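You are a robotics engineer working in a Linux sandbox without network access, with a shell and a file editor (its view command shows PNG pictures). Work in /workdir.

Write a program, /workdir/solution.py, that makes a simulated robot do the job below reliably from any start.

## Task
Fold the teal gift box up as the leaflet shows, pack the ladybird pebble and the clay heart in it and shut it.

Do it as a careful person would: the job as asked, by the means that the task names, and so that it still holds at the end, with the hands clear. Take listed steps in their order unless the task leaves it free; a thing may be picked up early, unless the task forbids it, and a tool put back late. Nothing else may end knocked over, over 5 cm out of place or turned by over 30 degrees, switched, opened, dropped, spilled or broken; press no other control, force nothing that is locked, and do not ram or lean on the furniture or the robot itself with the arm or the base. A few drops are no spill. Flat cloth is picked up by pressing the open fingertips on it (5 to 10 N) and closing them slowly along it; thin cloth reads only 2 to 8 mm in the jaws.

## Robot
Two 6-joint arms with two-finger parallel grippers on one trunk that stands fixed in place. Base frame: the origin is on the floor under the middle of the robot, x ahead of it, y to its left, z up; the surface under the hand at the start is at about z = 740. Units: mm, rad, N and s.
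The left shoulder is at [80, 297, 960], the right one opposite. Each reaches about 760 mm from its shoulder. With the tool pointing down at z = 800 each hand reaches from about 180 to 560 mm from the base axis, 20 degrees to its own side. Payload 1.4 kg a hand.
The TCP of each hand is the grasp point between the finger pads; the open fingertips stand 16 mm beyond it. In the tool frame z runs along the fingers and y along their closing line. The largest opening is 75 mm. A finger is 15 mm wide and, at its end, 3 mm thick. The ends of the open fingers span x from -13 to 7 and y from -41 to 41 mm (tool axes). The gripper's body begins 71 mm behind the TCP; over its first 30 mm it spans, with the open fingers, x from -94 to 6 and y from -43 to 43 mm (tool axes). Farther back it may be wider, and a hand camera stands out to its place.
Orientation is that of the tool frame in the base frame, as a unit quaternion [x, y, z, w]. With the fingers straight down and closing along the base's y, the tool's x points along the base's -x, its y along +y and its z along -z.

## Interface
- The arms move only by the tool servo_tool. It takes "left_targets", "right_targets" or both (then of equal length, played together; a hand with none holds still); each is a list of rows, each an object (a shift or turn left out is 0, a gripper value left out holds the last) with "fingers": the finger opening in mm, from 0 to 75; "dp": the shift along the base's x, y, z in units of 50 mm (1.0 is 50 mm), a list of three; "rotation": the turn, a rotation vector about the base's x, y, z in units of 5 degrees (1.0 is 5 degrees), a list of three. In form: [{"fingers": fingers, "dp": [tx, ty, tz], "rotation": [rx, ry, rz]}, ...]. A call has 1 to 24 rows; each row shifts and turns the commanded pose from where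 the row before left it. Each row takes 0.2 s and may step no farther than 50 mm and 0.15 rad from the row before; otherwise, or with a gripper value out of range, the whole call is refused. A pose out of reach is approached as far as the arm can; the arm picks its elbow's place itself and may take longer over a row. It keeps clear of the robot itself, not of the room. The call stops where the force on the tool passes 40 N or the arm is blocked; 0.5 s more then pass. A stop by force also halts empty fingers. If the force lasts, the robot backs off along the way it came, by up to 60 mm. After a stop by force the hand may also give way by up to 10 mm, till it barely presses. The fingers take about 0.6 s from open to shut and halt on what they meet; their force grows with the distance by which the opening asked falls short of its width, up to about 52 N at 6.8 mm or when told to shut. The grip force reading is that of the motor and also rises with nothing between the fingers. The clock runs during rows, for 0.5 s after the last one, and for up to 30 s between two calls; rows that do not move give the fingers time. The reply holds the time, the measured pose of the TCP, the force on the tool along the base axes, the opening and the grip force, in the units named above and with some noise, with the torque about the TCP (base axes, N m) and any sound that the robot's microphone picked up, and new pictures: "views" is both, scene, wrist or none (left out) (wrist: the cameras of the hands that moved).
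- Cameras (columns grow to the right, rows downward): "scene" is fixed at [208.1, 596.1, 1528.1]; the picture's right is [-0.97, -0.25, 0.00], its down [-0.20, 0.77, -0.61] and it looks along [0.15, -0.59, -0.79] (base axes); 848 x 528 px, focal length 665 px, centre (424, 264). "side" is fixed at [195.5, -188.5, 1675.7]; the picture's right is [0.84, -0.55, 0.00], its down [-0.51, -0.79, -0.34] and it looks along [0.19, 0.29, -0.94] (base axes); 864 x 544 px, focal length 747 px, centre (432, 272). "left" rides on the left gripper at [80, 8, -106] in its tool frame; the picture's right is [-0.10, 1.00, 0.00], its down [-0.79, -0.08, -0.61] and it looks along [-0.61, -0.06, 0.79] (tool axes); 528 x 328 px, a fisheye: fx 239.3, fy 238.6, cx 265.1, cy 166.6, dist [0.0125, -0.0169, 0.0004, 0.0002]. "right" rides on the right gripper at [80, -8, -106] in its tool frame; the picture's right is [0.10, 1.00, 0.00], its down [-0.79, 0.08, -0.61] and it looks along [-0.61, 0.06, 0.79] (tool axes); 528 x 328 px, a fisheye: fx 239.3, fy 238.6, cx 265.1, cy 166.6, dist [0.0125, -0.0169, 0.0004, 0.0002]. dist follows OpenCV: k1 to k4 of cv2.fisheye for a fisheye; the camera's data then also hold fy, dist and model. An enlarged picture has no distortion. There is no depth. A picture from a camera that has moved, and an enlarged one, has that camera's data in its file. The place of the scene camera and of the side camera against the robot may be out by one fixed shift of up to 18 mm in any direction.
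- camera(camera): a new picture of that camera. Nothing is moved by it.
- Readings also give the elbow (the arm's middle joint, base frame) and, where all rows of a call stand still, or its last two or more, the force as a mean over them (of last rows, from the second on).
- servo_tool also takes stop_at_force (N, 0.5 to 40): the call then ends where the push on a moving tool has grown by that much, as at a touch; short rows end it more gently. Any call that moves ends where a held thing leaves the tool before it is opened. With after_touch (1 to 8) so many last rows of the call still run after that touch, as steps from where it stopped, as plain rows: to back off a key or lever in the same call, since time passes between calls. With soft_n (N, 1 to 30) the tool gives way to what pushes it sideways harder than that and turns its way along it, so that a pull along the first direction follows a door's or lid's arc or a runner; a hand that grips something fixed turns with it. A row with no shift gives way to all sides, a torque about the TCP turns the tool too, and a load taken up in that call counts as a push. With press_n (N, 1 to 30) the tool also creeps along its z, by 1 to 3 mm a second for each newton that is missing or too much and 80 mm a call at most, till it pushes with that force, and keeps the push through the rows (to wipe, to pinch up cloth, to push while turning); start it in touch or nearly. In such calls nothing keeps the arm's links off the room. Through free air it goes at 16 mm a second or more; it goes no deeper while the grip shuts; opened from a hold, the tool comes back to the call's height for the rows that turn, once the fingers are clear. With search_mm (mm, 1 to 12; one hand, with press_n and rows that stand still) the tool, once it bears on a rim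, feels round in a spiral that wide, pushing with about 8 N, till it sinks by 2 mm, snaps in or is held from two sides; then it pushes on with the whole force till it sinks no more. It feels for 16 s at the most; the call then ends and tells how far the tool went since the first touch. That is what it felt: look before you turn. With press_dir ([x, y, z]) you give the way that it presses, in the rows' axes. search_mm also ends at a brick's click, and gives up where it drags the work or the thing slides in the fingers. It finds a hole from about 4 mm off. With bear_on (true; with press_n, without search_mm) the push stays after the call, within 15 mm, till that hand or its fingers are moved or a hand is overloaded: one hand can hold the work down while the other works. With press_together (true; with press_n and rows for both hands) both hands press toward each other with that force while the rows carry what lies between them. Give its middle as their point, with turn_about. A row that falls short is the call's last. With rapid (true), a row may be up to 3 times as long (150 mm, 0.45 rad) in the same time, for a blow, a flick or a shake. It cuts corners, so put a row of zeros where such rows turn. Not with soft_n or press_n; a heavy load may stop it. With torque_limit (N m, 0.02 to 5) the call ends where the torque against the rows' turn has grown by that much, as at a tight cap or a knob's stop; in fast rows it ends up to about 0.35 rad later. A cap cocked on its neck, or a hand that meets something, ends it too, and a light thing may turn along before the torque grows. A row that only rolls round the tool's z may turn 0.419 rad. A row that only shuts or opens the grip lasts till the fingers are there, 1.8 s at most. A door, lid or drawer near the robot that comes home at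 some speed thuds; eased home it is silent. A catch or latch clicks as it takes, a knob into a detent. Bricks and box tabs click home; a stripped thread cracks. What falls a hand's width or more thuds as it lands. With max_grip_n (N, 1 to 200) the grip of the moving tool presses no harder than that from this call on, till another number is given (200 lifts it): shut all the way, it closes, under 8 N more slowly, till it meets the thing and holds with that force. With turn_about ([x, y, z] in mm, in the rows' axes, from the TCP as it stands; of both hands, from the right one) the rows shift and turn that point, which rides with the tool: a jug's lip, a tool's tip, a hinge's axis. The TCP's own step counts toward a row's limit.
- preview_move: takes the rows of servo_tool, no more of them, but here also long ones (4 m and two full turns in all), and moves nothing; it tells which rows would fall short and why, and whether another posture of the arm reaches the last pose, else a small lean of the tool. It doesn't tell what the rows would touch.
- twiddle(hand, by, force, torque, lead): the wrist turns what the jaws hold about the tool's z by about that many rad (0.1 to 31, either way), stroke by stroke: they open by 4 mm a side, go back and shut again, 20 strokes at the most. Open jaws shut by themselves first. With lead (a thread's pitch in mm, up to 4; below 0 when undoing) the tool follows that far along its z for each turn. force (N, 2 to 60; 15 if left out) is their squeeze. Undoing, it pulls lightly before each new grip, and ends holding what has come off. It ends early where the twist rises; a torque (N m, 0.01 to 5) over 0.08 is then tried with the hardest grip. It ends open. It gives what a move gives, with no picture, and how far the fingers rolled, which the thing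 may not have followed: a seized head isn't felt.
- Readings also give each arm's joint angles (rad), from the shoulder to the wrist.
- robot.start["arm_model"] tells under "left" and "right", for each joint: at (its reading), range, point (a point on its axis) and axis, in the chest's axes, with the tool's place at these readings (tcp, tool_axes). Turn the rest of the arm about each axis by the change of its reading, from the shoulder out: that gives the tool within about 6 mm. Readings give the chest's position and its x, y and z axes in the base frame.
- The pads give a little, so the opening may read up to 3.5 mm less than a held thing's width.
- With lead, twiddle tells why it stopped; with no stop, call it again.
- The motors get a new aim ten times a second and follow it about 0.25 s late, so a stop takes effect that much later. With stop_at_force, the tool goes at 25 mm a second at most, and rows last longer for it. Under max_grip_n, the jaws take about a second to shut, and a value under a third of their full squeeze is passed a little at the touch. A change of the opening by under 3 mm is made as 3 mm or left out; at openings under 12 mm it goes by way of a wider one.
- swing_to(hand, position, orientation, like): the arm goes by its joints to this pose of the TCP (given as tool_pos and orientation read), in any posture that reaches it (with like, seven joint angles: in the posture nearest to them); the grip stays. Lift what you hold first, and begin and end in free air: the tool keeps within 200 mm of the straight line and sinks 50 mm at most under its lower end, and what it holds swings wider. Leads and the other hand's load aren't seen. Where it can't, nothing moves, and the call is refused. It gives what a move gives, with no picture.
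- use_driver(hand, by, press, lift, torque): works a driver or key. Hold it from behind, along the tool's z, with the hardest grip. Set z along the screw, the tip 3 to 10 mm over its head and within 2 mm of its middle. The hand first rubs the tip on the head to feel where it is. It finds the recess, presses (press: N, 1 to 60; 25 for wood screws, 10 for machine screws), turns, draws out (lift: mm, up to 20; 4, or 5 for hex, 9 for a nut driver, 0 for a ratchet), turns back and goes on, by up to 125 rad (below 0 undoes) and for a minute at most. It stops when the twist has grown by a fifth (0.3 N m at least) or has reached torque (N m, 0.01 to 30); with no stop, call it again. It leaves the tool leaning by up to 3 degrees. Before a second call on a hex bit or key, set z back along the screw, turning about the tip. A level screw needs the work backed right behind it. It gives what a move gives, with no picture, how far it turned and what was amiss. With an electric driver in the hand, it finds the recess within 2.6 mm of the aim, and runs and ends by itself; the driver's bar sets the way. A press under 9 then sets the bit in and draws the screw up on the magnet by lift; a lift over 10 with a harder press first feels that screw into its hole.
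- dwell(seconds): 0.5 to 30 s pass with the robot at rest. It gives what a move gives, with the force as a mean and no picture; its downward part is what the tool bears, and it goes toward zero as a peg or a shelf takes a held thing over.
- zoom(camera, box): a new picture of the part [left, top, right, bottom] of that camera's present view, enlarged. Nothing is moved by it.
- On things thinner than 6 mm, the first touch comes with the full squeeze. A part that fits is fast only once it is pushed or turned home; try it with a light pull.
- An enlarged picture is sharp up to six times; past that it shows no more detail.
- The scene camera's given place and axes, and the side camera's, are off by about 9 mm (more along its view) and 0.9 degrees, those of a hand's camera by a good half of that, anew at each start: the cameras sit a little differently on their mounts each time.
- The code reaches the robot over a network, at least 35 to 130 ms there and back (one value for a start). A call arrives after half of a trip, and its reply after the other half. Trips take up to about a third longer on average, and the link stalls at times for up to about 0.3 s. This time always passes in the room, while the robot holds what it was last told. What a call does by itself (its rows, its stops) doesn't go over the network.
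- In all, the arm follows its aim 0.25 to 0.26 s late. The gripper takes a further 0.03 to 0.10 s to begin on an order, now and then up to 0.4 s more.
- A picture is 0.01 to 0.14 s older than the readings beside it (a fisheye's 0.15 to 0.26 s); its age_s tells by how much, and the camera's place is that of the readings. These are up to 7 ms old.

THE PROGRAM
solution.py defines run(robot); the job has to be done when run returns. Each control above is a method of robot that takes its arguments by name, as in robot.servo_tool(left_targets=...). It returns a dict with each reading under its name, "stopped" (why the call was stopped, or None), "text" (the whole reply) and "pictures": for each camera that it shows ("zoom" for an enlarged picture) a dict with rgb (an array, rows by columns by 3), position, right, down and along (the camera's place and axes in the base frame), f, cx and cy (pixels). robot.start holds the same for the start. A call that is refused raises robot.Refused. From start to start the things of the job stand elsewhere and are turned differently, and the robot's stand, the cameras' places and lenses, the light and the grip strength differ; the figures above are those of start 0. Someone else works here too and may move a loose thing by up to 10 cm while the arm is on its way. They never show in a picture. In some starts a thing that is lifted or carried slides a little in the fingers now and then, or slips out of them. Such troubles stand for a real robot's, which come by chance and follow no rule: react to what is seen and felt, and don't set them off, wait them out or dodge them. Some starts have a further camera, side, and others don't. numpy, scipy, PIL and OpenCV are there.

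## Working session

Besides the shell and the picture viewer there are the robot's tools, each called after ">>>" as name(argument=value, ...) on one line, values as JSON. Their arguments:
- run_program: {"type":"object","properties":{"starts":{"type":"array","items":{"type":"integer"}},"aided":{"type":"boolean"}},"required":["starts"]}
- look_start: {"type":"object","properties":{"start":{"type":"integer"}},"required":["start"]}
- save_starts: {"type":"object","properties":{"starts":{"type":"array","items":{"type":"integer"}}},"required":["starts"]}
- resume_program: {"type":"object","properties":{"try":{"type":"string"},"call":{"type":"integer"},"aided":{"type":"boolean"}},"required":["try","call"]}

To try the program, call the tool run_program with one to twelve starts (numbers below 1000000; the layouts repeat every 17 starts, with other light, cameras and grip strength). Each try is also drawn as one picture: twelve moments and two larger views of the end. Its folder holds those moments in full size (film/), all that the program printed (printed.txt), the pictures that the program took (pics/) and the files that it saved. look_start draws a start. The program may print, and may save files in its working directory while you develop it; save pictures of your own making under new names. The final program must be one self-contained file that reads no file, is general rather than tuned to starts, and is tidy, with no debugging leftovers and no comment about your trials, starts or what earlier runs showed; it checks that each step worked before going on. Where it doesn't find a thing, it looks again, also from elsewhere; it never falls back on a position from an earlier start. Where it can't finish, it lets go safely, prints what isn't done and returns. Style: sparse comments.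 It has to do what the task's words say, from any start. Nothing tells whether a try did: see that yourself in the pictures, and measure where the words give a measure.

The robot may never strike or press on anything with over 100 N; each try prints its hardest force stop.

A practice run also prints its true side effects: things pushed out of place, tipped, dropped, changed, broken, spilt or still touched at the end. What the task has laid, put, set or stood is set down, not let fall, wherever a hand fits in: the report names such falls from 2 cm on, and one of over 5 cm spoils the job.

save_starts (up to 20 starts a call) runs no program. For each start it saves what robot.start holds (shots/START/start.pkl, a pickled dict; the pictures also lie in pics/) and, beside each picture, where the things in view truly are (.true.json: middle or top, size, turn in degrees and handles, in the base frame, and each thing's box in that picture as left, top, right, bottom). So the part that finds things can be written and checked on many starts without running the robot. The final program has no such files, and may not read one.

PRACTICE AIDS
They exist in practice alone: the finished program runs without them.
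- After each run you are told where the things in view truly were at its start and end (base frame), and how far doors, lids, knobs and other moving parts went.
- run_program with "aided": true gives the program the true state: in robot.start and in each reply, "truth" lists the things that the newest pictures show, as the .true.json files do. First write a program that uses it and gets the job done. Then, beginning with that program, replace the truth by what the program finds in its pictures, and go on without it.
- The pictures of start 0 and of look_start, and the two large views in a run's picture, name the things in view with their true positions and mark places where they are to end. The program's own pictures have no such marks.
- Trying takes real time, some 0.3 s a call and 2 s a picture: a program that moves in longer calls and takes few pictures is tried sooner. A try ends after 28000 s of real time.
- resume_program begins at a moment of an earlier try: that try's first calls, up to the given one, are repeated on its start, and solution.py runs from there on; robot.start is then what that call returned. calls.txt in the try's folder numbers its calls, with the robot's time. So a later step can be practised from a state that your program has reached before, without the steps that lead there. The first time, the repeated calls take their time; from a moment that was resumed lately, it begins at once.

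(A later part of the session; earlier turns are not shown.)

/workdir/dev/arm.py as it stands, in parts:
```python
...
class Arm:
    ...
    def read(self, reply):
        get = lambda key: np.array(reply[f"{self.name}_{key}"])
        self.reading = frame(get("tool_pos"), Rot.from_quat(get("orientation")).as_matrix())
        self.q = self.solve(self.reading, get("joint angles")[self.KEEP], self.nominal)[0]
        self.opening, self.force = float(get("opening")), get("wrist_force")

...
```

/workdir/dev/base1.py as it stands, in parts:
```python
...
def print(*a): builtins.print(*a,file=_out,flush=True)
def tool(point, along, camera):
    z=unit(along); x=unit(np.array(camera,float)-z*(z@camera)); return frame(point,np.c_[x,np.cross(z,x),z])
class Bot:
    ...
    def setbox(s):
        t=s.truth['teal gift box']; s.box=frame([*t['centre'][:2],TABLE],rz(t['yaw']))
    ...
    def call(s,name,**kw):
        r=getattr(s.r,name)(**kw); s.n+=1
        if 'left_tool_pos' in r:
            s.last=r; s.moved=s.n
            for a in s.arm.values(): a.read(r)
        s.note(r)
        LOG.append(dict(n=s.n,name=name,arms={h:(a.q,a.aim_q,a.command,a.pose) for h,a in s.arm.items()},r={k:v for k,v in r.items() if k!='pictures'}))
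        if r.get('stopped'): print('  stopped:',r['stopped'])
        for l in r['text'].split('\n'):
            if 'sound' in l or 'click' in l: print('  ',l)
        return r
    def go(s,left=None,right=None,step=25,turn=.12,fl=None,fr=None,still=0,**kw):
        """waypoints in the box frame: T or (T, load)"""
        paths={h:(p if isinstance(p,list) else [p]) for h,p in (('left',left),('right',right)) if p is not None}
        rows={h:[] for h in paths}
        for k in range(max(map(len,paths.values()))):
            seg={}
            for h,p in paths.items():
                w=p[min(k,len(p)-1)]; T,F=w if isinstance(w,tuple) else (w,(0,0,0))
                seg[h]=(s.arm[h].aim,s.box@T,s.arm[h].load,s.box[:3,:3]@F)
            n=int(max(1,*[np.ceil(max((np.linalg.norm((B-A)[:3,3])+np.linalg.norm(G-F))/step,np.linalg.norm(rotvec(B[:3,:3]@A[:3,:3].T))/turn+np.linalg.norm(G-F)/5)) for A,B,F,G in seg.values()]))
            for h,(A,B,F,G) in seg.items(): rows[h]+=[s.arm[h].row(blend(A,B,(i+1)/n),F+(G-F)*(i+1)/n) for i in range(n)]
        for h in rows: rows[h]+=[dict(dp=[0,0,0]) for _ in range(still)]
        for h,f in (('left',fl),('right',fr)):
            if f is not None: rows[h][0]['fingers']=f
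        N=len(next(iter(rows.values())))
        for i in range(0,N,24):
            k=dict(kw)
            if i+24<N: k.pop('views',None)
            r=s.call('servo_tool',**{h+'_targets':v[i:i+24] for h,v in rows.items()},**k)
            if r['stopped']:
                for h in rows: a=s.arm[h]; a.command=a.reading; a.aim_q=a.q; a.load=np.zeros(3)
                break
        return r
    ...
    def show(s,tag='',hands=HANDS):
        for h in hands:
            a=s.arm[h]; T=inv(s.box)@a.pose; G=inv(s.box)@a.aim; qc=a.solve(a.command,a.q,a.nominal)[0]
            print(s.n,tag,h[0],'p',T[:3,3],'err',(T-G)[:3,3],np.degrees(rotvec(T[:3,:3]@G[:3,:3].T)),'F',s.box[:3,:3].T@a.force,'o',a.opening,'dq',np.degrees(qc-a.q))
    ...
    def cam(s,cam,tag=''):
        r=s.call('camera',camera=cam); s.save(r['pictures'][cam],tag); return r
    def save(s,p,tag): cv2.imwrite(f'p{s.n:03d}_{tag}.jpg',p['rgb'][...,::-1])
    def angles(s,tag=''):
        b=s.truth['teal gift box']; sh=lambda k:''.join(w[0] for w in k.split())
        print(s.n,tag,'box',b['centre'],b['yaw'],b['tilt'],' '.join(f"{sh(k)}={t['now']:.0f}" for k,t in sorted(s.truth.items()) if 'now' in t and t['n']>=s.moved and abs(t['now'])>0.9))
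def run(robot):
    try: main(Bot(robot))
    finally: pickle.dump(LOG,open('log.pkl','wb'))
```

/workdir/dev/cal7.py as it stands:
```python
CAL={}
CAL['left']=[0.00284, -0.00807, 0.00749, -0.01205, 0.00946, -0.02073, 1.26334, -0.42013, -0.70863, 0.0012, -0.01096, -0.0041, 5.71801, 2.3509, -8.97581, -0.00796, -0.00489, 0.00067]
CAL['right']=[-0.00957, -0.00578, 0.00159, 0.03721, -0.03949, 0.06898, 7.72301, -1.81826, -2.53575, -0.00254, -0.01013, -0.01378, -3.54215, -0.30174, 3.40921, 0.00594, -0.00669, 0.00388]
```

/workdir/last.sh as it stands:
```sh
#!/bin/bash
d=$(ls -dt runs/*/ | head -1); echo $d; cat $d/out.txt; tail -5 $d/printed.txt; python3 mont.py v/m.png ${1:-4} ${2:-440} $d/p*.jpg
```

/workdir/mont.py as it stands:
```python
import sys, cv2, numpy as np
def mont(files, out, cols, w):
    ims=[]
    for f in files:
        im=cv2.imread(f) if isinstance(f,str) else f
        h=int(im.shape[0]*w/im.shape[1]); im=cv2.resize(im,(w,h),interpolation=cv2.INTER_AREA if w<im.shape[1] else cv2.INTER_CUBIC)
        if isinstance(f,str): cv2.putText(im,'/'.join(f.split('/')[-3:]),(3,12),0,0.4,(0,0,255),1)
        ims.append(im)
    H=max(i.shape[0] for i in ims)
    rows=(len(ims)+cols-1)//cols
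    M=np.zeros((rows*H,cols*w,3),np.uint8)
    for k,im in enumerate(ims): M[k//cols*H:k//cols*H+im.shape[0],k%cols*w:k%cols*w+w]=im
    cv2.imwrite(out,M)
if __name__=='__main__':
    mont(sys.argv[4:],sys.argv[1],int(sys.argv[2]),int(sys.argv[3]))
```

>>> run_program(starts=[7], aided=true)

```text
start 7: the program ran to its end; ended at 126 s after 40 calls; force stops 0; side effects: gift box is still touched; picture: runs/010_start7/film.png
truly, at the start (base frame, mm): teal gift box middle [364.0, -8.0, 741.0], turned -98.0 degrees; ladybird pebble middle [286.0, 249.0, 751.0], turned -126.0 degrees; teal gift box inside top [368.0, -8.0, 743.0], turned -98.0 degrees; clay heart middle [290.0, -398.0, 748.0], turned -104.0 degrees; teal gift box right inner wall middle [340.0, -187.0, 741.0], turned to -0.0 degrees (shut 90.0, open 0.0); teal gift box right wall top middle [345.0, -154.0, 741.0], turned to -0.0 degrees (shut 90.0, open 0.0); teal gift box right outer wall middle [349.0, -121.0, 741.0], turned to -0.0 degrees (shut 90.0, open 0.0); teal gift box right back ear middle [428.0, -118.0, 741.0], turned to 0.0 degrees (shut 90.0, open 0.0); teal gift box right lid wing middle [507.0, -122.0, 741.0], turned to 0.0 degrees (shut 90.0, open 0.0); teal gift box right front ear middle [273.0, -98.0, 741.0], turned to -0.0 degrees (shut 90.0, open 0.0); teal gift box left front ear middle [300.0, 103.0, 741.0], turned to -0.0 degrees (shut 90.0, open 0.0); teal gift box front wall middle [286.0, 3.0, 741.0], turned to 0.0 degrees (shut 90.0, open 0.0); teal gift box back wall middle [443.0, -18.0, 741.0], turned to -0.0 degrees (shut 90.0, open 0.0); teal gift box left outer wall middle [379.0, 105.0, 741.0], turned to -0.0 degrees (shut 90.0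, open 0.0); teal gift box left wall top middle [384.0, 139.0, 741.0], turned to -0.0 degrees (shut 90.0, open 0.0); teal gift box lid middle [520.0, -28.0, 741.0], turned to -0.0 degrees (shut 90.0, open 0.0)
truly, at the end (base frame, mm): teal gift box middle [364.0, -8.0, 741.0], turned -98.0 degrees; ladybird pebble middle [286.0, 249.0, 751.0], turned -126.0 degrees; teal gift box inside top [368.0, -8.0, 743.0], turned -98.0 degrees; clay heart middle [290.0, -398.0, 748.0], turned -104.0 degrees; teal gift box back wall middle [443.0, -18.0, 742.0], turned to 0.0 degrees (shut 90.0, open 0.0); teal gift box front wall middle [286.0, 3.0, 742.0], turned to -0.0 degrees (shut 90.0, open 0.0); teal gift box right back ear middle [428.0, -118.0, 742.0], turned to 0.0 degrees (shut 90.0, open 0.0); teal gift box right outer wall middle [349.0, -121.0, 742.0], turned to 0.0 degrees (shut 90.0, open 0.0); teal gift box right front ear middle [274.0, -98.0, 742.0], turned to 0.0 degrees (shut 90.0, open 0.0); teal gift box lid middle [520.0, -28.0, 742.0], turned to -0.0 degrees (shut 90.0, open 0.0); teal gift box left back ear middle [455.0, 83.0, 742.0], turned to 0.0 degrees (shut 90.0, open 0.0); teal gift box left outer wall middle [379.0, 105.0, 742.0], turned to 0.0 degrees (shut 90.0, open 0.0); teal gift box right wall top middle [345.0, -154.0, 742.0], turned to -0.0 degrees (shut 90.0, open 0.0); teal gift box left front ear middle [300.0, 103.0, 742.0], turned to 0.0 degrees (shut 90.0, open 0.0); teal gift box right lid wing middle [508.0, -122.0, 742.0], turned to 0.0 degrees (shut 90.0, open 0.0); teal gift box left lid wing middle [533.0, 65.0, 742.0], turned to -0.0 degrees (shut 90.0, open 0.0)
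truly, parts that move: teal gift box right inner wall turns from 90 (shut) to 0 (open) degrees: -0 at the start, -0 to -0 on the way, -0 at the end; teal gift box right wall top turns from 90 (shut) to 0 (open) degrees: -0 at the start, -0 to -0 on the way, -0 at the end; teal gift box right outer wall turns from 90 (shut) to 0 (open) degrees: -0 at the start, -0 to -0 on the way, 0 at the end; teal gift box right back ear turns from 90 (shut) to 0 (open) degrees: 0 at the start, 0 to 0 on the way, 0 at the end; teal gift box right lid wing turns from 90 (shut) to 0 (open) degrees: 0 at the start, 0 to 0 on the way, 0 at the end; teal gift box right front ear turns from 90 (shut) to 0 (open) degrees: -0 at the start, -0 to -0 on the way, 0 at the end; teal gift box left front ear turns from 90 (shut) to 0 (open) degrees: -0 at the start, -0 to -0 on the way, 0 at the end; teal gift box front wall turns from 90 (shut) to 0 (open) degrees: 0 at the start, 0 to 0.2 on the way, -0 at the end
```

```bash
cd /workdir; ./last.sh 4 400 2>/dev/null
```

```text
runs/010_start7/
5 a60 r p [ 26.1 -88.9  20.1] err [  4.1  -6.7 -32.7] [ 3.7 -1.3  2.2] F [-0.6 -5.2 -6.2] o 0.0 dq [-4.  -1.8 -5.5  3.8  0.6 -2.1]
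5  box [364.0, -8.0, 741.0] -98.0 0 
7  box [364.0, -8.0, 741.0] -98.0 0 
9 A75 r p [ 22.6 -76.9   3. ] err [  0.6  -7.1 -45.9] [ 2.7 -1.1  3.4] F [  6.7 -11.4   4.4] o 0.0 dq [-2.8 -4.2 -5.   9.7 -2.7  0.5]
9  box [364.0, -8.0, 741.0] -98.0 0 
10    rest box [364.0, -8.0, 741.0] -98.0 0 
12 A90 r p [ 22.6 -76.8   2.8] err [  0.6 -22.8 -48.2] [ 3.  -0.8  3.4] F [  6.7 -11.5   5. ] o 0.0 dq [-4.8 -2.7 -8.2 11.9 -2.8 -1.5]
12  box [364.0, -8.0, 741.0] -98.0 0 
13    rest box [364.0, -8.0, 741.0] -98.0 0 
15 A90 r p [ 22.4 -75.    2.9] err [  0.4 -21.  -48.1] [ 3.5 -0.9  4.1] F [  5.1 -12.4   4.6] o 0.0 dq [-4.9 -2.7 -8.3 12.  -3.2 -0.9]
15  box [364.0, -8.0, 741.0] -98.0 0 
16    rest box [364.0, -8.0, 741.0] -98.0 0 
18 A105 r p [ 22.4 -75.1   2.9] err [  0.4 -35.4 -48.3] [ 3.2 -1.1  4.1] F [  9.2 -12.5   4.9] o 0.0 dq [ -6.6  -1.5 -10.3  12.6  -3.2  -2.5]
18  box [364.0, -8.0, 741.0] -98.0 0 
19    rest box [364.0, -8.0, 741.0] -98.0 0 
21 A120 r p [ 21.9 -73.9   3. ] err [ -0.1 -46.9 -43.4] [ 3.9 -1.1  4.3] F [  5.8 -11.9   4.3] o 0.0 dq [ -8.2   0.4 -12.5  13.2  -3.7  -4. ]
21  box [364.0, -8.0, 741.0] -98.0 0 
22    rest box [364.0, -8.0, 741.0] -98.0 0 
24 A135 r p [ 17.9 -75.6   2.8] err [ -4.1 -59.8 -35.8] [ 3.5 -0.5  4.3] F [  4.2 -12.9   4.8] o 0.0 dq [ -9.7   2.2 -13.7  12.3  -3.1  -5.4]
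24  box [364.0, -8.0, 741.0] -98.0 0 
25    rest box [364.0, -8.0, 742.0] -98.0 0 
27 A150 r p [ 16.8 -85.9  18.7] err [ -5.2 -79.1  -9.6] [ 3.  -0.3  4.5] F [  4.9 -14.1   4.5] o 0.0 dq [-11.8   7.  -15.2   8.9  -2.6  -7.4]
27  box [364.0, -8.0, 741.0] -98.0 0 
28    rest box [364.0, -8.0, 741.0] -98.0 0 
30 A165 r p [  14.1 -107.2   61.1] err [  -7.9 -106.4   45. ] [7.6 1.3 0.2] F [-0.2 -0.5 -1.7] o 0.0 dq [-16.8  17.  -18.1   4.5  -6.5 -16.5]
30  box [364.0, -8.0, 741.0] -98.0 0 
31    rest box [364.0, -8.0, 741.0] -98.0 0 
33 A176 r p [  14.1 -107.1   62.3] err [  -7.9 -108.7   55.7] [7.5 1.2 0.2] F [ 0.  -0.9 -1.8] o 0.0 dq [-17.   18.4 -18.    2.8  -6.4 -16.7]
33  box [364.0, -8.0, 741.0] -98.0 0 
34    rest box [364.0, -8.0, 741.0] -98.0 0 
36  box [364.0, -8.0, 741.0] -98.0 0 
38  box [364.0, -8.0, 741.0] -98.0 0 
40  box [364.0, -8.0, 741.0] -98.0 0 
```

```bash
cd /workdir; python3 - <<'E'
import pickle
L=pickle.load(open('runs/010_start7/log.pkl','rb'))
for l in L[:9]:
    print(l['n'],[x for x in l['r']['text'].split('\n') if not x.startswith(('left_','right_','time','chest','left joints','right joints'))])
E
python3 mont.py v/m.png 2 800 runs/010_start7/film/0[12]*.png; ls runs/010_start7/film
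```

```text
1 []
2 []
3 []
4 []
5 ['right hand out of reach, approached as far as the arm can: row 8 (row 8: the arm would meet the other arm; short by 4.0 mm and 0.0 rad)']
6 ['right hand out of reach, approached as far as the arm can: row 1 (row 1: the arm would meet the other arm; short by 12.0 mm and 0.052 rad)']
7 ['taken']
8 []
9 ['right hand out of reach, approached as far as the arm can: row 3 (row 3: the arm would meet the other arm; short by 10.0 mm and 0.0 rad)']
00_0s.png
01_7s.png
02_18s.png
03_23s.png
04_29s.png
05_35s.png
06_50s.png
07_58s.png
08_63s.png
09_85s.png
10_126s.png
11_126s.png
```

View /workdir/v/m.png

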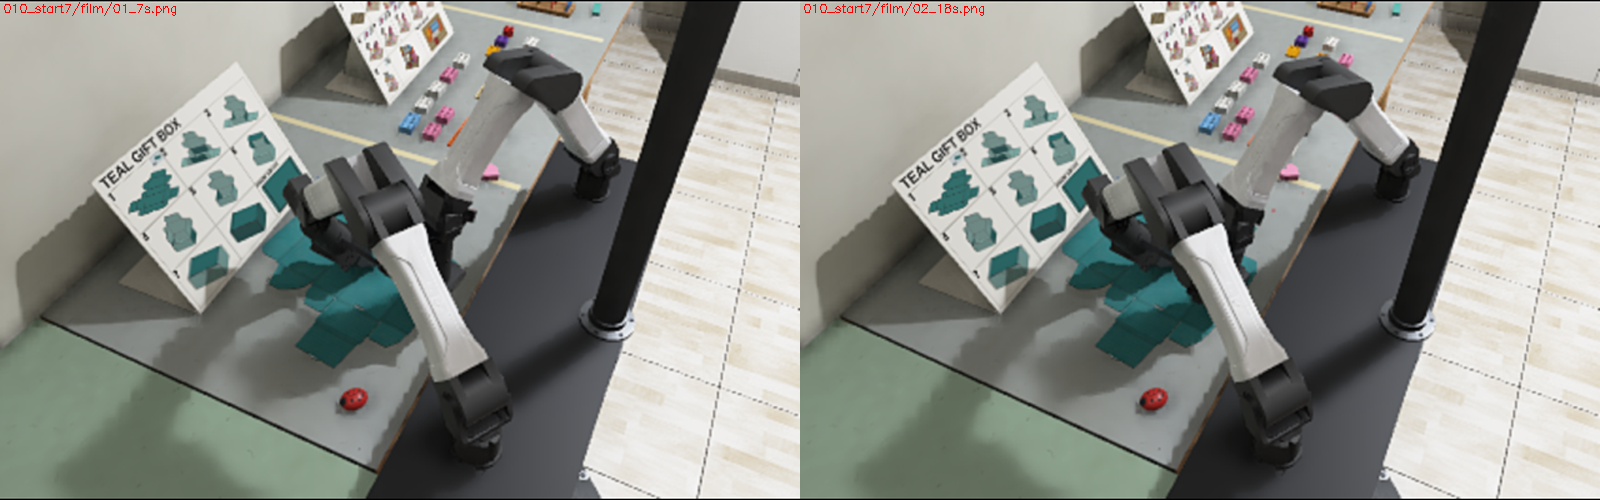

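```bash
cd /workdir
python3 - <<'E'
s=open('dev/base1.py').read()
s=s.replace("if 'sound' in l or 'click' in l: print('  ',l)","if not l.startswith(('left_','right_','time','chest','left joints','right joints','taken')) and 'times; it has' not in l: print('  >>',s.n,l)")
s=s.replace("            if r['stopped']:\n","            if 'out of reach' in r['text']: raise SystemExit('out of reach')\n            if r['stopped']:\n")
s=s.replace("    try: main(Bot(robot))\n","    try: main(Bot(robot))\n    except SystemExit as e: print('EXIT',e)\n")
open('dev/base1.py','w').write(s)
E
cat > dev/e3.py <<'E'
def main(b):
    Y=167;X0=72;L=52.3;N='right lid wing'
    H=lambda x,z:tool([x,Y,z],[.65,0,-1],[0,-1,0])
    S=lambda x,z,t=4:tool([x,Y,z],[-np.sin(np.radians(t)),0,-np.cos(np.radians(t))],[0,-1,0])
    b.go(left=H(-30,150),right=S(140,150),fl=0,fr=0)
    b.go(left=H(-30,15),right=S(140,15))
    b.go(left=[H(-30,4),(H(-30,4),[0,0,-18])],step=5)
    e=X0+L+2.7
    b.go(right=[S(e+7,8),S(e+6,0),(S(e+6,0),[0,0,-2]),(S(e,0),[-2,0,-2]),(S(e,0),[-5,0,-2])],step=8)
    P=[]
    for a in np.arange(5,61,5):
        r=np.radians(a); ft=min(1.2,a/10); P.append((S(X0+2.7+L*np.cos(r),L*np.sin(r)),[-5*np.cos(r)-ft*np.sin(r),0,-5*np.sin(r)+ft*np.cos(r)]))
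    b.go(right=P,step=10,still=2,views='wrist'); b.show(f'a{a}',['right']); b.save(b.last['pictures']['right'],f'a{a}'); b.angles()
    b.go(right=[P[-1][0],S(140,60)]); b.cam('right'); b.angles()
    if b.truth[N]['now']<15: return
    def W(a):
        r=np.radians(a)
        if a<=90: return S(X0+L*np.cos(r)+2,L*np.sin(r)-10,15)
        return S(X0+(L-10)*np.cos(r)+3*np.sin(r),1.5+(L-10)*np.sin(r)-1.5*np.cos(r),15)
    for A in (75,90,90,105,120,135,150,165,176):
        b.setbox(); a0=max(15,b.truth[N]['now']-10)
        b.go(right=W(a0)); b.go(right=[W(a) for a in np.linspace(a0,A,int((A-a0)/8))],still=2,views='wrist'); b.show(f'A{A}',['right']); b.angles()
        if A==120: b.call('dwell',seconds=20)
        b.go(right=[W(a) for a in np.linspace(A,a0,int((A-a0)/8))],still=2,views='wrist'); b.angles('   rest');  b.save(b.last['pictures']['right'],f'A{A}')
    for i in range(2): b.call('dwell',seconds=20); b.call('camera',camera='right'); b.angles()
E
cat dev/arm.py dev/base1.py dev/cal7.py dev/e3.py > solution.py
```

```text
(no output)
```

>>> run_program(starts=[7], aided=true)

```text
start 7: the program ran to its end; ended at 16 s after 7 calls; force stops 0; side effects: gift box lid is still touched; picture: runs/011_start7/film.png
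truly, at the start (base frame, mm): teal gift box middle [364.0, -8.0, 741.0], turned -98.0 degrees; ladybird pebble middle [286.0, 249.0, 751.0], turned -126.0 degrees; teal gift box inside top [368.0, -8.0, 743.0], turned -98.0 degrees; clay heart middle [290.0, -398.0, 748.0], turned -104.0 degrees; teal gift box right inner wall middle [340.0, -187.0, 741.0], turned to -0.0 degrees (shut 90.0, open 0.0); teal gift box right wall top middle [345.0, -154.0, 741.0], turned to -0.0 degrees (shut 90.0, open 0.0); teal gift box right outer wall middle [349.0, -121.0, 741.0], turned to -0.0 degrees (shut 90.0, open 0.0); teal gift box right back ear middle [428.0, -118.0, 741.0], turned to 0.0 degrees (shut 90.0, open 0.0); teal gift box right lid wing middle [507.0, -122.0, 741.0], turned to 0.0 degrees (shut 90.0, open 0.0); teal gift box right front ear middle [273.0, -98.0, 741.0], turned to -0.0 degrees (shut 90.0, open 0.0); teal gift box left front ear middle [300.0, 103.0, 741.0], turned to -0.0 degrees (shut 90.0, open 0.0); teal gift box front wall middle [286.0, 3.0, 741.0], turned to 0.0 degrees (shut 90.0, open 0.0); teal gift box back wall middle [443.0, -18.0, 741.0], turned to -0.0 degrees (shut 90.0, open 0.0); teal gift box left outer wall middle [379.0, 105.0, 741.0], turned to -0.0 degrees (shut 90.0, open 0.0); teal gift box left wall top middle [384.0, 139.0, 741.0], turned to -0.0 degrees (shut 90.0, open 0.0); teal gift box lid middle [520.0, -28.0, 741.0], turned to -0.0 degrees (shut 90.0, open 0.0)
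truly, at the end (base frame, mm): teal gift box middle [364.0, -8.0, 742.0], turned -98.0 degrees; ladybird pebble middle [286.0, 249.0, 751.0], turned -126.0 degrees; teal gift box inside top [368.0, -8.0, 743.0], turned -98.0 degrees; clay heart middle [290.0, -398.0, 748.0], turned -104.0 degrees; teal gift box lid middle [520.0, -29.0, 741.0], turned to 0.0 degrees (shut 90.0, open 0.0); teal gift box left lid wing middle [533.0, 65.0, 742.0], turned to 0.1 degrees (shut 90.0, open 0.0); teal gift box back wall middle [443.0, -18.0, 741.0], turned to -0.0 degrees (shut 90.0, open 0.0); teal gift box right lid wing middle [508.0, -122.0, 742.0], turned to 0.0 degrees (shut 90.0, open 0.0); teal gift box left back ear middle [455.0, 82.0, 742.0], turned to 0.1 degrees (shut 90.0, open 0.0); teal gift box tuck flap middle [594.0, -39.0, 742.0], turned to 0.0 degrees (shut 90.0, open 0.0); teal gift box right back ear middle [428.0, -119.0, 742.0], turned to 0.0 degrees (shut 90.0, open 0.0); teal gift box left outer wall middle [379.0, 105.0, 742.0], turned to 0.0 degrees (shut 90.0, open 0.0); teal gift box right wall top middle [345.0, -154.0, 742.0], turned to -0.0 degrees (shut 90.0, open 0.0); teal gift box left wall top middle [384.0, 139.0, 742.0], turned to -0.0 degrees (shut 90.0, open 0.0); teal gift box right outer wall middle [349.0, -121.0, 742.0], turned to 0.0 degrees (shut 90.0, open 0.0); teal gift box right inner wall middle [340.0, -187.0, 742.0], turned to -0.0 degrees (shut 90.0, open 0.0)
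truly, parts that move: teal gift box right inner wall turns from 90 (shut) to 0 (open) degrees: -0 at the start, -0 to -0 on the way, -0 at the end; teal gift box right wall top turns from 90 (shut) to 0 (open) degrees: -0 at the start, -0 to -0 on the way, -0 at the end; teal gift box right outer wall turns from 90 (shut) to 0 (open) degrees: -0 at the start, -0 to -0 on the way, 0 at the end; teal gift box right back ear turns from 90 (shut) to 0 (open) degrees: 0 at the start, 0 to 0 on the way, 0 at the end; teal gift box right lid wing turns from 90 (shut) to 0 (open) degrees: 0 at the start, 0 to 0 on the way, 0 at the end; teal gift box right front ear turns from 90 (shut) to 0 (open) degrees: -0 at the start, -0 to -0 on the way, -0 at the end; teal gift box left front ear turns from 90 (shut) to 0 (open) degrees: -0 at the start, -0 to -0 on the way, -0 at the end; teal gift box front wall turns from 90 (shut) to 0 (open) degrees: 0 at the start, 0 to 0 on the way, 0 at the end
```

```bash
cd /workdir; ./last.sh 4 400 2>/dev/null
```

```text
runs/011_start7/
  MISS left 24 [491.1  11.7 907.2] [22.8 64.4 24.9 80.4 62.2 19.5]
  MISS left 22 [512.3   5.1 898.6] [21.8 66.5 24.9 77.6 59.6 18.5]
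  MISS left 40 [533.5  -1.5 890. ] [21.  68.4 24.9 76.6 57.  17.6]
  MISS left 22 [515.3   5.6 816.2] [21.  77.9 20.  72.8 57.  17.5]
  MISS left 13 [521.4   3.2 795.8] [21.1 77.8 24.9 68.1 57.  17.5]
  MISS left 18 [527.5   0.8 775.4] [21.1 80.1 24.9 66.  57.  17.5]
  MISS left 24 [533.5  -1.5 755. ] [21.1 82.3 24.9 63.9 57.1 17.5]
  MISS left 6 [518.4   4.4 750.7] [21.1 95.4  2.  76.5 57.1 17.6]
  MISS left 12 [522.2   2.9 749. ] [21.1 94.1  2.  75.1 57.1 17.5]
  MISS left 16 [526.    1.4 747.3] [21.1 94.3  2.  74.9 57.1 17.5]
  MISS left 20 [529.8  -0.1 745.7] [21.1 94.5  2.  74.7 57.1 17.5]
  MISS left 24 [533.5  -1.5 744. ] [21.1 94.7  2.  74.5 57.1 17.5]
  MISS left 3 [516.2   5.2 743.6] [21.1 85.9 19.9 65.2 57.1 17.6]
  MISS left 24 [518.7   4.3 743.7] [21.1 86.4 18.9 65.9 57.1 17.5]
  MISS left 10 [521.2   3.3 743.7] [21.1 82.8 26.4 62.  57.1 17.5]
  MISS left 13 [523.6   2.3 743.8] [21.1 82.8 26.4 62.  57.1 17.5]
  MISS left 15 [526.1   1.4 743.8] [21.1 82.8 26.4 62.  57.1 17.5]
  MISS left 18 [528.6   0.4 743.9] [21.1 82.8 26.4 62.  57.1 17.5]
  MISS left 21 [531.1  -0.6 743.9] [21.1 82.8 26.4 62.  57.1 17.5]
  MISS left 23 [533.5  -1.5 744. ] [21.1 82.8 26.4 62.  57.1 17.5]
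5 a60 r p [ 80.  166.9  38.5] err [-20.8  -0.1  -6.8] [0.4 3.9 0.2] F [ 3.9 -6.   0.2] o 0.0 dq [ 0.4  1.1 -1.3  0.8  0.4  0.2]
5  box [364.0, -8.0, 742.0] -98.0 0 
7  box [364.0, -8.0, 742.0] -98.0 0 
```

```bash
cd /workdir && ls && wc -l dev/*.py && cat dev/arm.py
```

```text
dev
last.sh
mont.py
pics
runs
shots
solution.py
start0
t1.py
t2.py
t3.py
t4.py
t5.py
t6.py
t7.py
v
  138 dev/arm.py
   60 dev/base0.py
   71 dev/base1.py
    3 dev/cal15.py
    3 dev/cal7.py
   19 dev/e1.py
   24 dev/e2.py
   25 dev/e3.py
   36 dev/kin.py
   44 dev/track0.py
   12 dev/util.py
  435 total
import numpy as np
import cv2
from scipy import ndimage as ndi
from scipy.spatial.transform import Rotation as Rot

HANDS = ("left", "right")
TABLE = 740.0
TIP = np.array([1.0, 0.0, 16.0])
DOWN = np.diag([-1.0, 1.0, -1.0])
STIFFNESS = np.array([80.0, 80.0, 80.0, 10.0, 10.0, 10.0])
FRICTION = np.radians([0.25, 0.45, 0.55, 0.45, 0.3, 0.35])
SAG = np.radians([0, 0.05, 0.02, 0.45, 0.5, 0])


def rot(v):
    return cv2.Rodrigues(np.asarray(v, float))[0]


def rotvec(R):
    return Rot.from_matrix(R).as_rotvec()


def rx(deg):
    return rot([np.radians(deg), 0, 0])


def ry(deg):
    return rot([0, np.radians(deg), 0])


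def rz(deg):
    return rot([0, 0, np.radians(deg)])


def unit(v):
    v = np.asarray(v, float)
    return v / np.linalg.norm(v, axis=-1, keepdims=True)


def frame(p=(0, 0, 0), R=np.eye(3)):
    T = np.eye(4)
    T[:3, :3], T[:3, 3] = R, p
    return T


def twist(x):
    return frame(x[:3], rot(x[3:6]))


def apply(T, P):
    return np.asarray(P, float) @ T[:3, :3].T + T[:3, 3]


inv = np.linalg.inv


class Arm:
    """Kinematics of one arm, as read by its motors and as it truly stands."""

    KEEP = [0, 1, 3, 4, 5, 6]

    def __init__(self, name, start):
        model, chest = start["arm_model"][name], np.array(start["chest position"])
        self.name = name
        self.at = np.array(model["at"])[self.KEEP]
        self.range = np.array(model["range"])[self.KEEP]
        self.point = np.array(model["point"])[self.KEEP] + chest
        self.axis = unit(np.array(model["axis"])[self.KEEP])
        self.home = frame(model["tcp"] + chest, rot(rotvec(np.array(model["tool_axes"]).T)))
        self.errors = np.zeros(21)
        self.read(start)
        self.command = self.reading
        self.load = np.zeros(3)
        self.lead = np.zeros(6)
        self.aim_q = self.q

    def read(self, reply):
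        get = lambda key: np.array(reply[f"{self.name}_{key}"])
        self.reading = frame(get("tool_pos"), Rot.from_quat(get("orientation")).as_matrix())
        self.q = self.solve(self.reading, get("joint angles")[self.KEEP], self.nominal)[0]
        self.opening, self.force = float(get("opening")), get("wrist_force")

    def nominal(self, q):
        R, t = np.eye(3), np.zeros(3)
        points, axes = np.empty((6, 3)), np.empty((6, 3))
        for j, (p, a) in enumerate(zip(self.point, self.axis)):
            points[j], axes[j] = R @ p + t, R @ a
            R = R @ rot(a * (q[j] - self.at[j]))
            t = points[j] - R @ p
        return frame(t, R) @ self.home, points, axes

    def true(self, q, errors=None):
        """The pose of the fingertips' middle, with the calibrated errors."""
        e = self.errors if errors is None else errors
        T, points, axes = self.nominal(q)
        centres = np.array([points[0], points[1:3].mean(0), points[2:4].mean(0), points[4], points[5], apply(T, [-44, 0, -95])])
        weights = np.triu(np.ones((6, 6))) * np.array([0, 1.47, 0.98, 0.47, 0.4, 0.6]) * 9.81e-3
        lever = weights @ centres - weights.sum(1)[:, None] * points
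        torque = axes[:, 1] * lever[:, 0] - axes[:, 0] * lever[:, 1]
        T, points, axes = self.nominal(q + e[:6] + SAG * torque)
        base = frame(self.point[0]) @ twist(e[6:12]) @ frame(-self.point[0])
        return base @ T @ frame(TIP + e[18:21]), apply(base, points), axes @ base[:3, :3].T

    def solve(self, goal, q, model):
        for _ in range(50):
            T, points, axes = model(q)
            miss = np.r_[goal[:3, 3] - T[:3, 3], 200 * rotvec(goal[:3, :3] @ T[:3, :3].T)]
            if np.linalg.norm(miss) < 0.03:
                break
            J = np.c_[np.cross(axes, T[:3, 3] - points), 200 * axes]
            step = np.linalg.solve(J @ J.T + 20 * np.eye(6), J @ miss)
            q = np.clip(q + step * min(1, 0.4 / np.abs(step).max()), *self.range.T)
        return q, np.linalg.norm(miss)

    @property
    def pose(self):
        return self.true(self.q)[0]

    @property
    def aim(self):
        return self.true(self.aim_q)[0]

    def row(self, goal, load):
        """The servo row that brings the tips to goal, pushing there with load."""
        q, miss = self.solve(goal, self.aim_q, self.true)
        if miss > 3: print('  MISS', self.name, round(miss), goal[:3, 3], np.degrees(q))
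        self.lead = np.clip(self.lead + 2 * (q - self.aim_q), -FRICTION, FRICTION)
        self.aim_q, self.load = q, load
        T, points, axes = self.true(q)
        torque = np.cross(axes, T[:3, 3] - points) @ load / 1000
        old, self.command = self.command, self.nominal(q + LEAD * self.lead + torque * (1 / STIFFNESS + SAG))[0]
        turn = np.degrees(rotvec(self.command[:3, :3] @ old[:3, :3].T))
        return {"dp": ((self.command - old)[:3, 3] / 50).tolist(), "rotation": (turn / 5).tolist()}

LEAD = 0.8

def blend(A, B, s):
    return frame(A[:3, 3] + s * (B - A)[:3, 3], rot(s * rotvec(B[:3, :3] @ A[:3, :3].T)) @ A[:3, :3])
```

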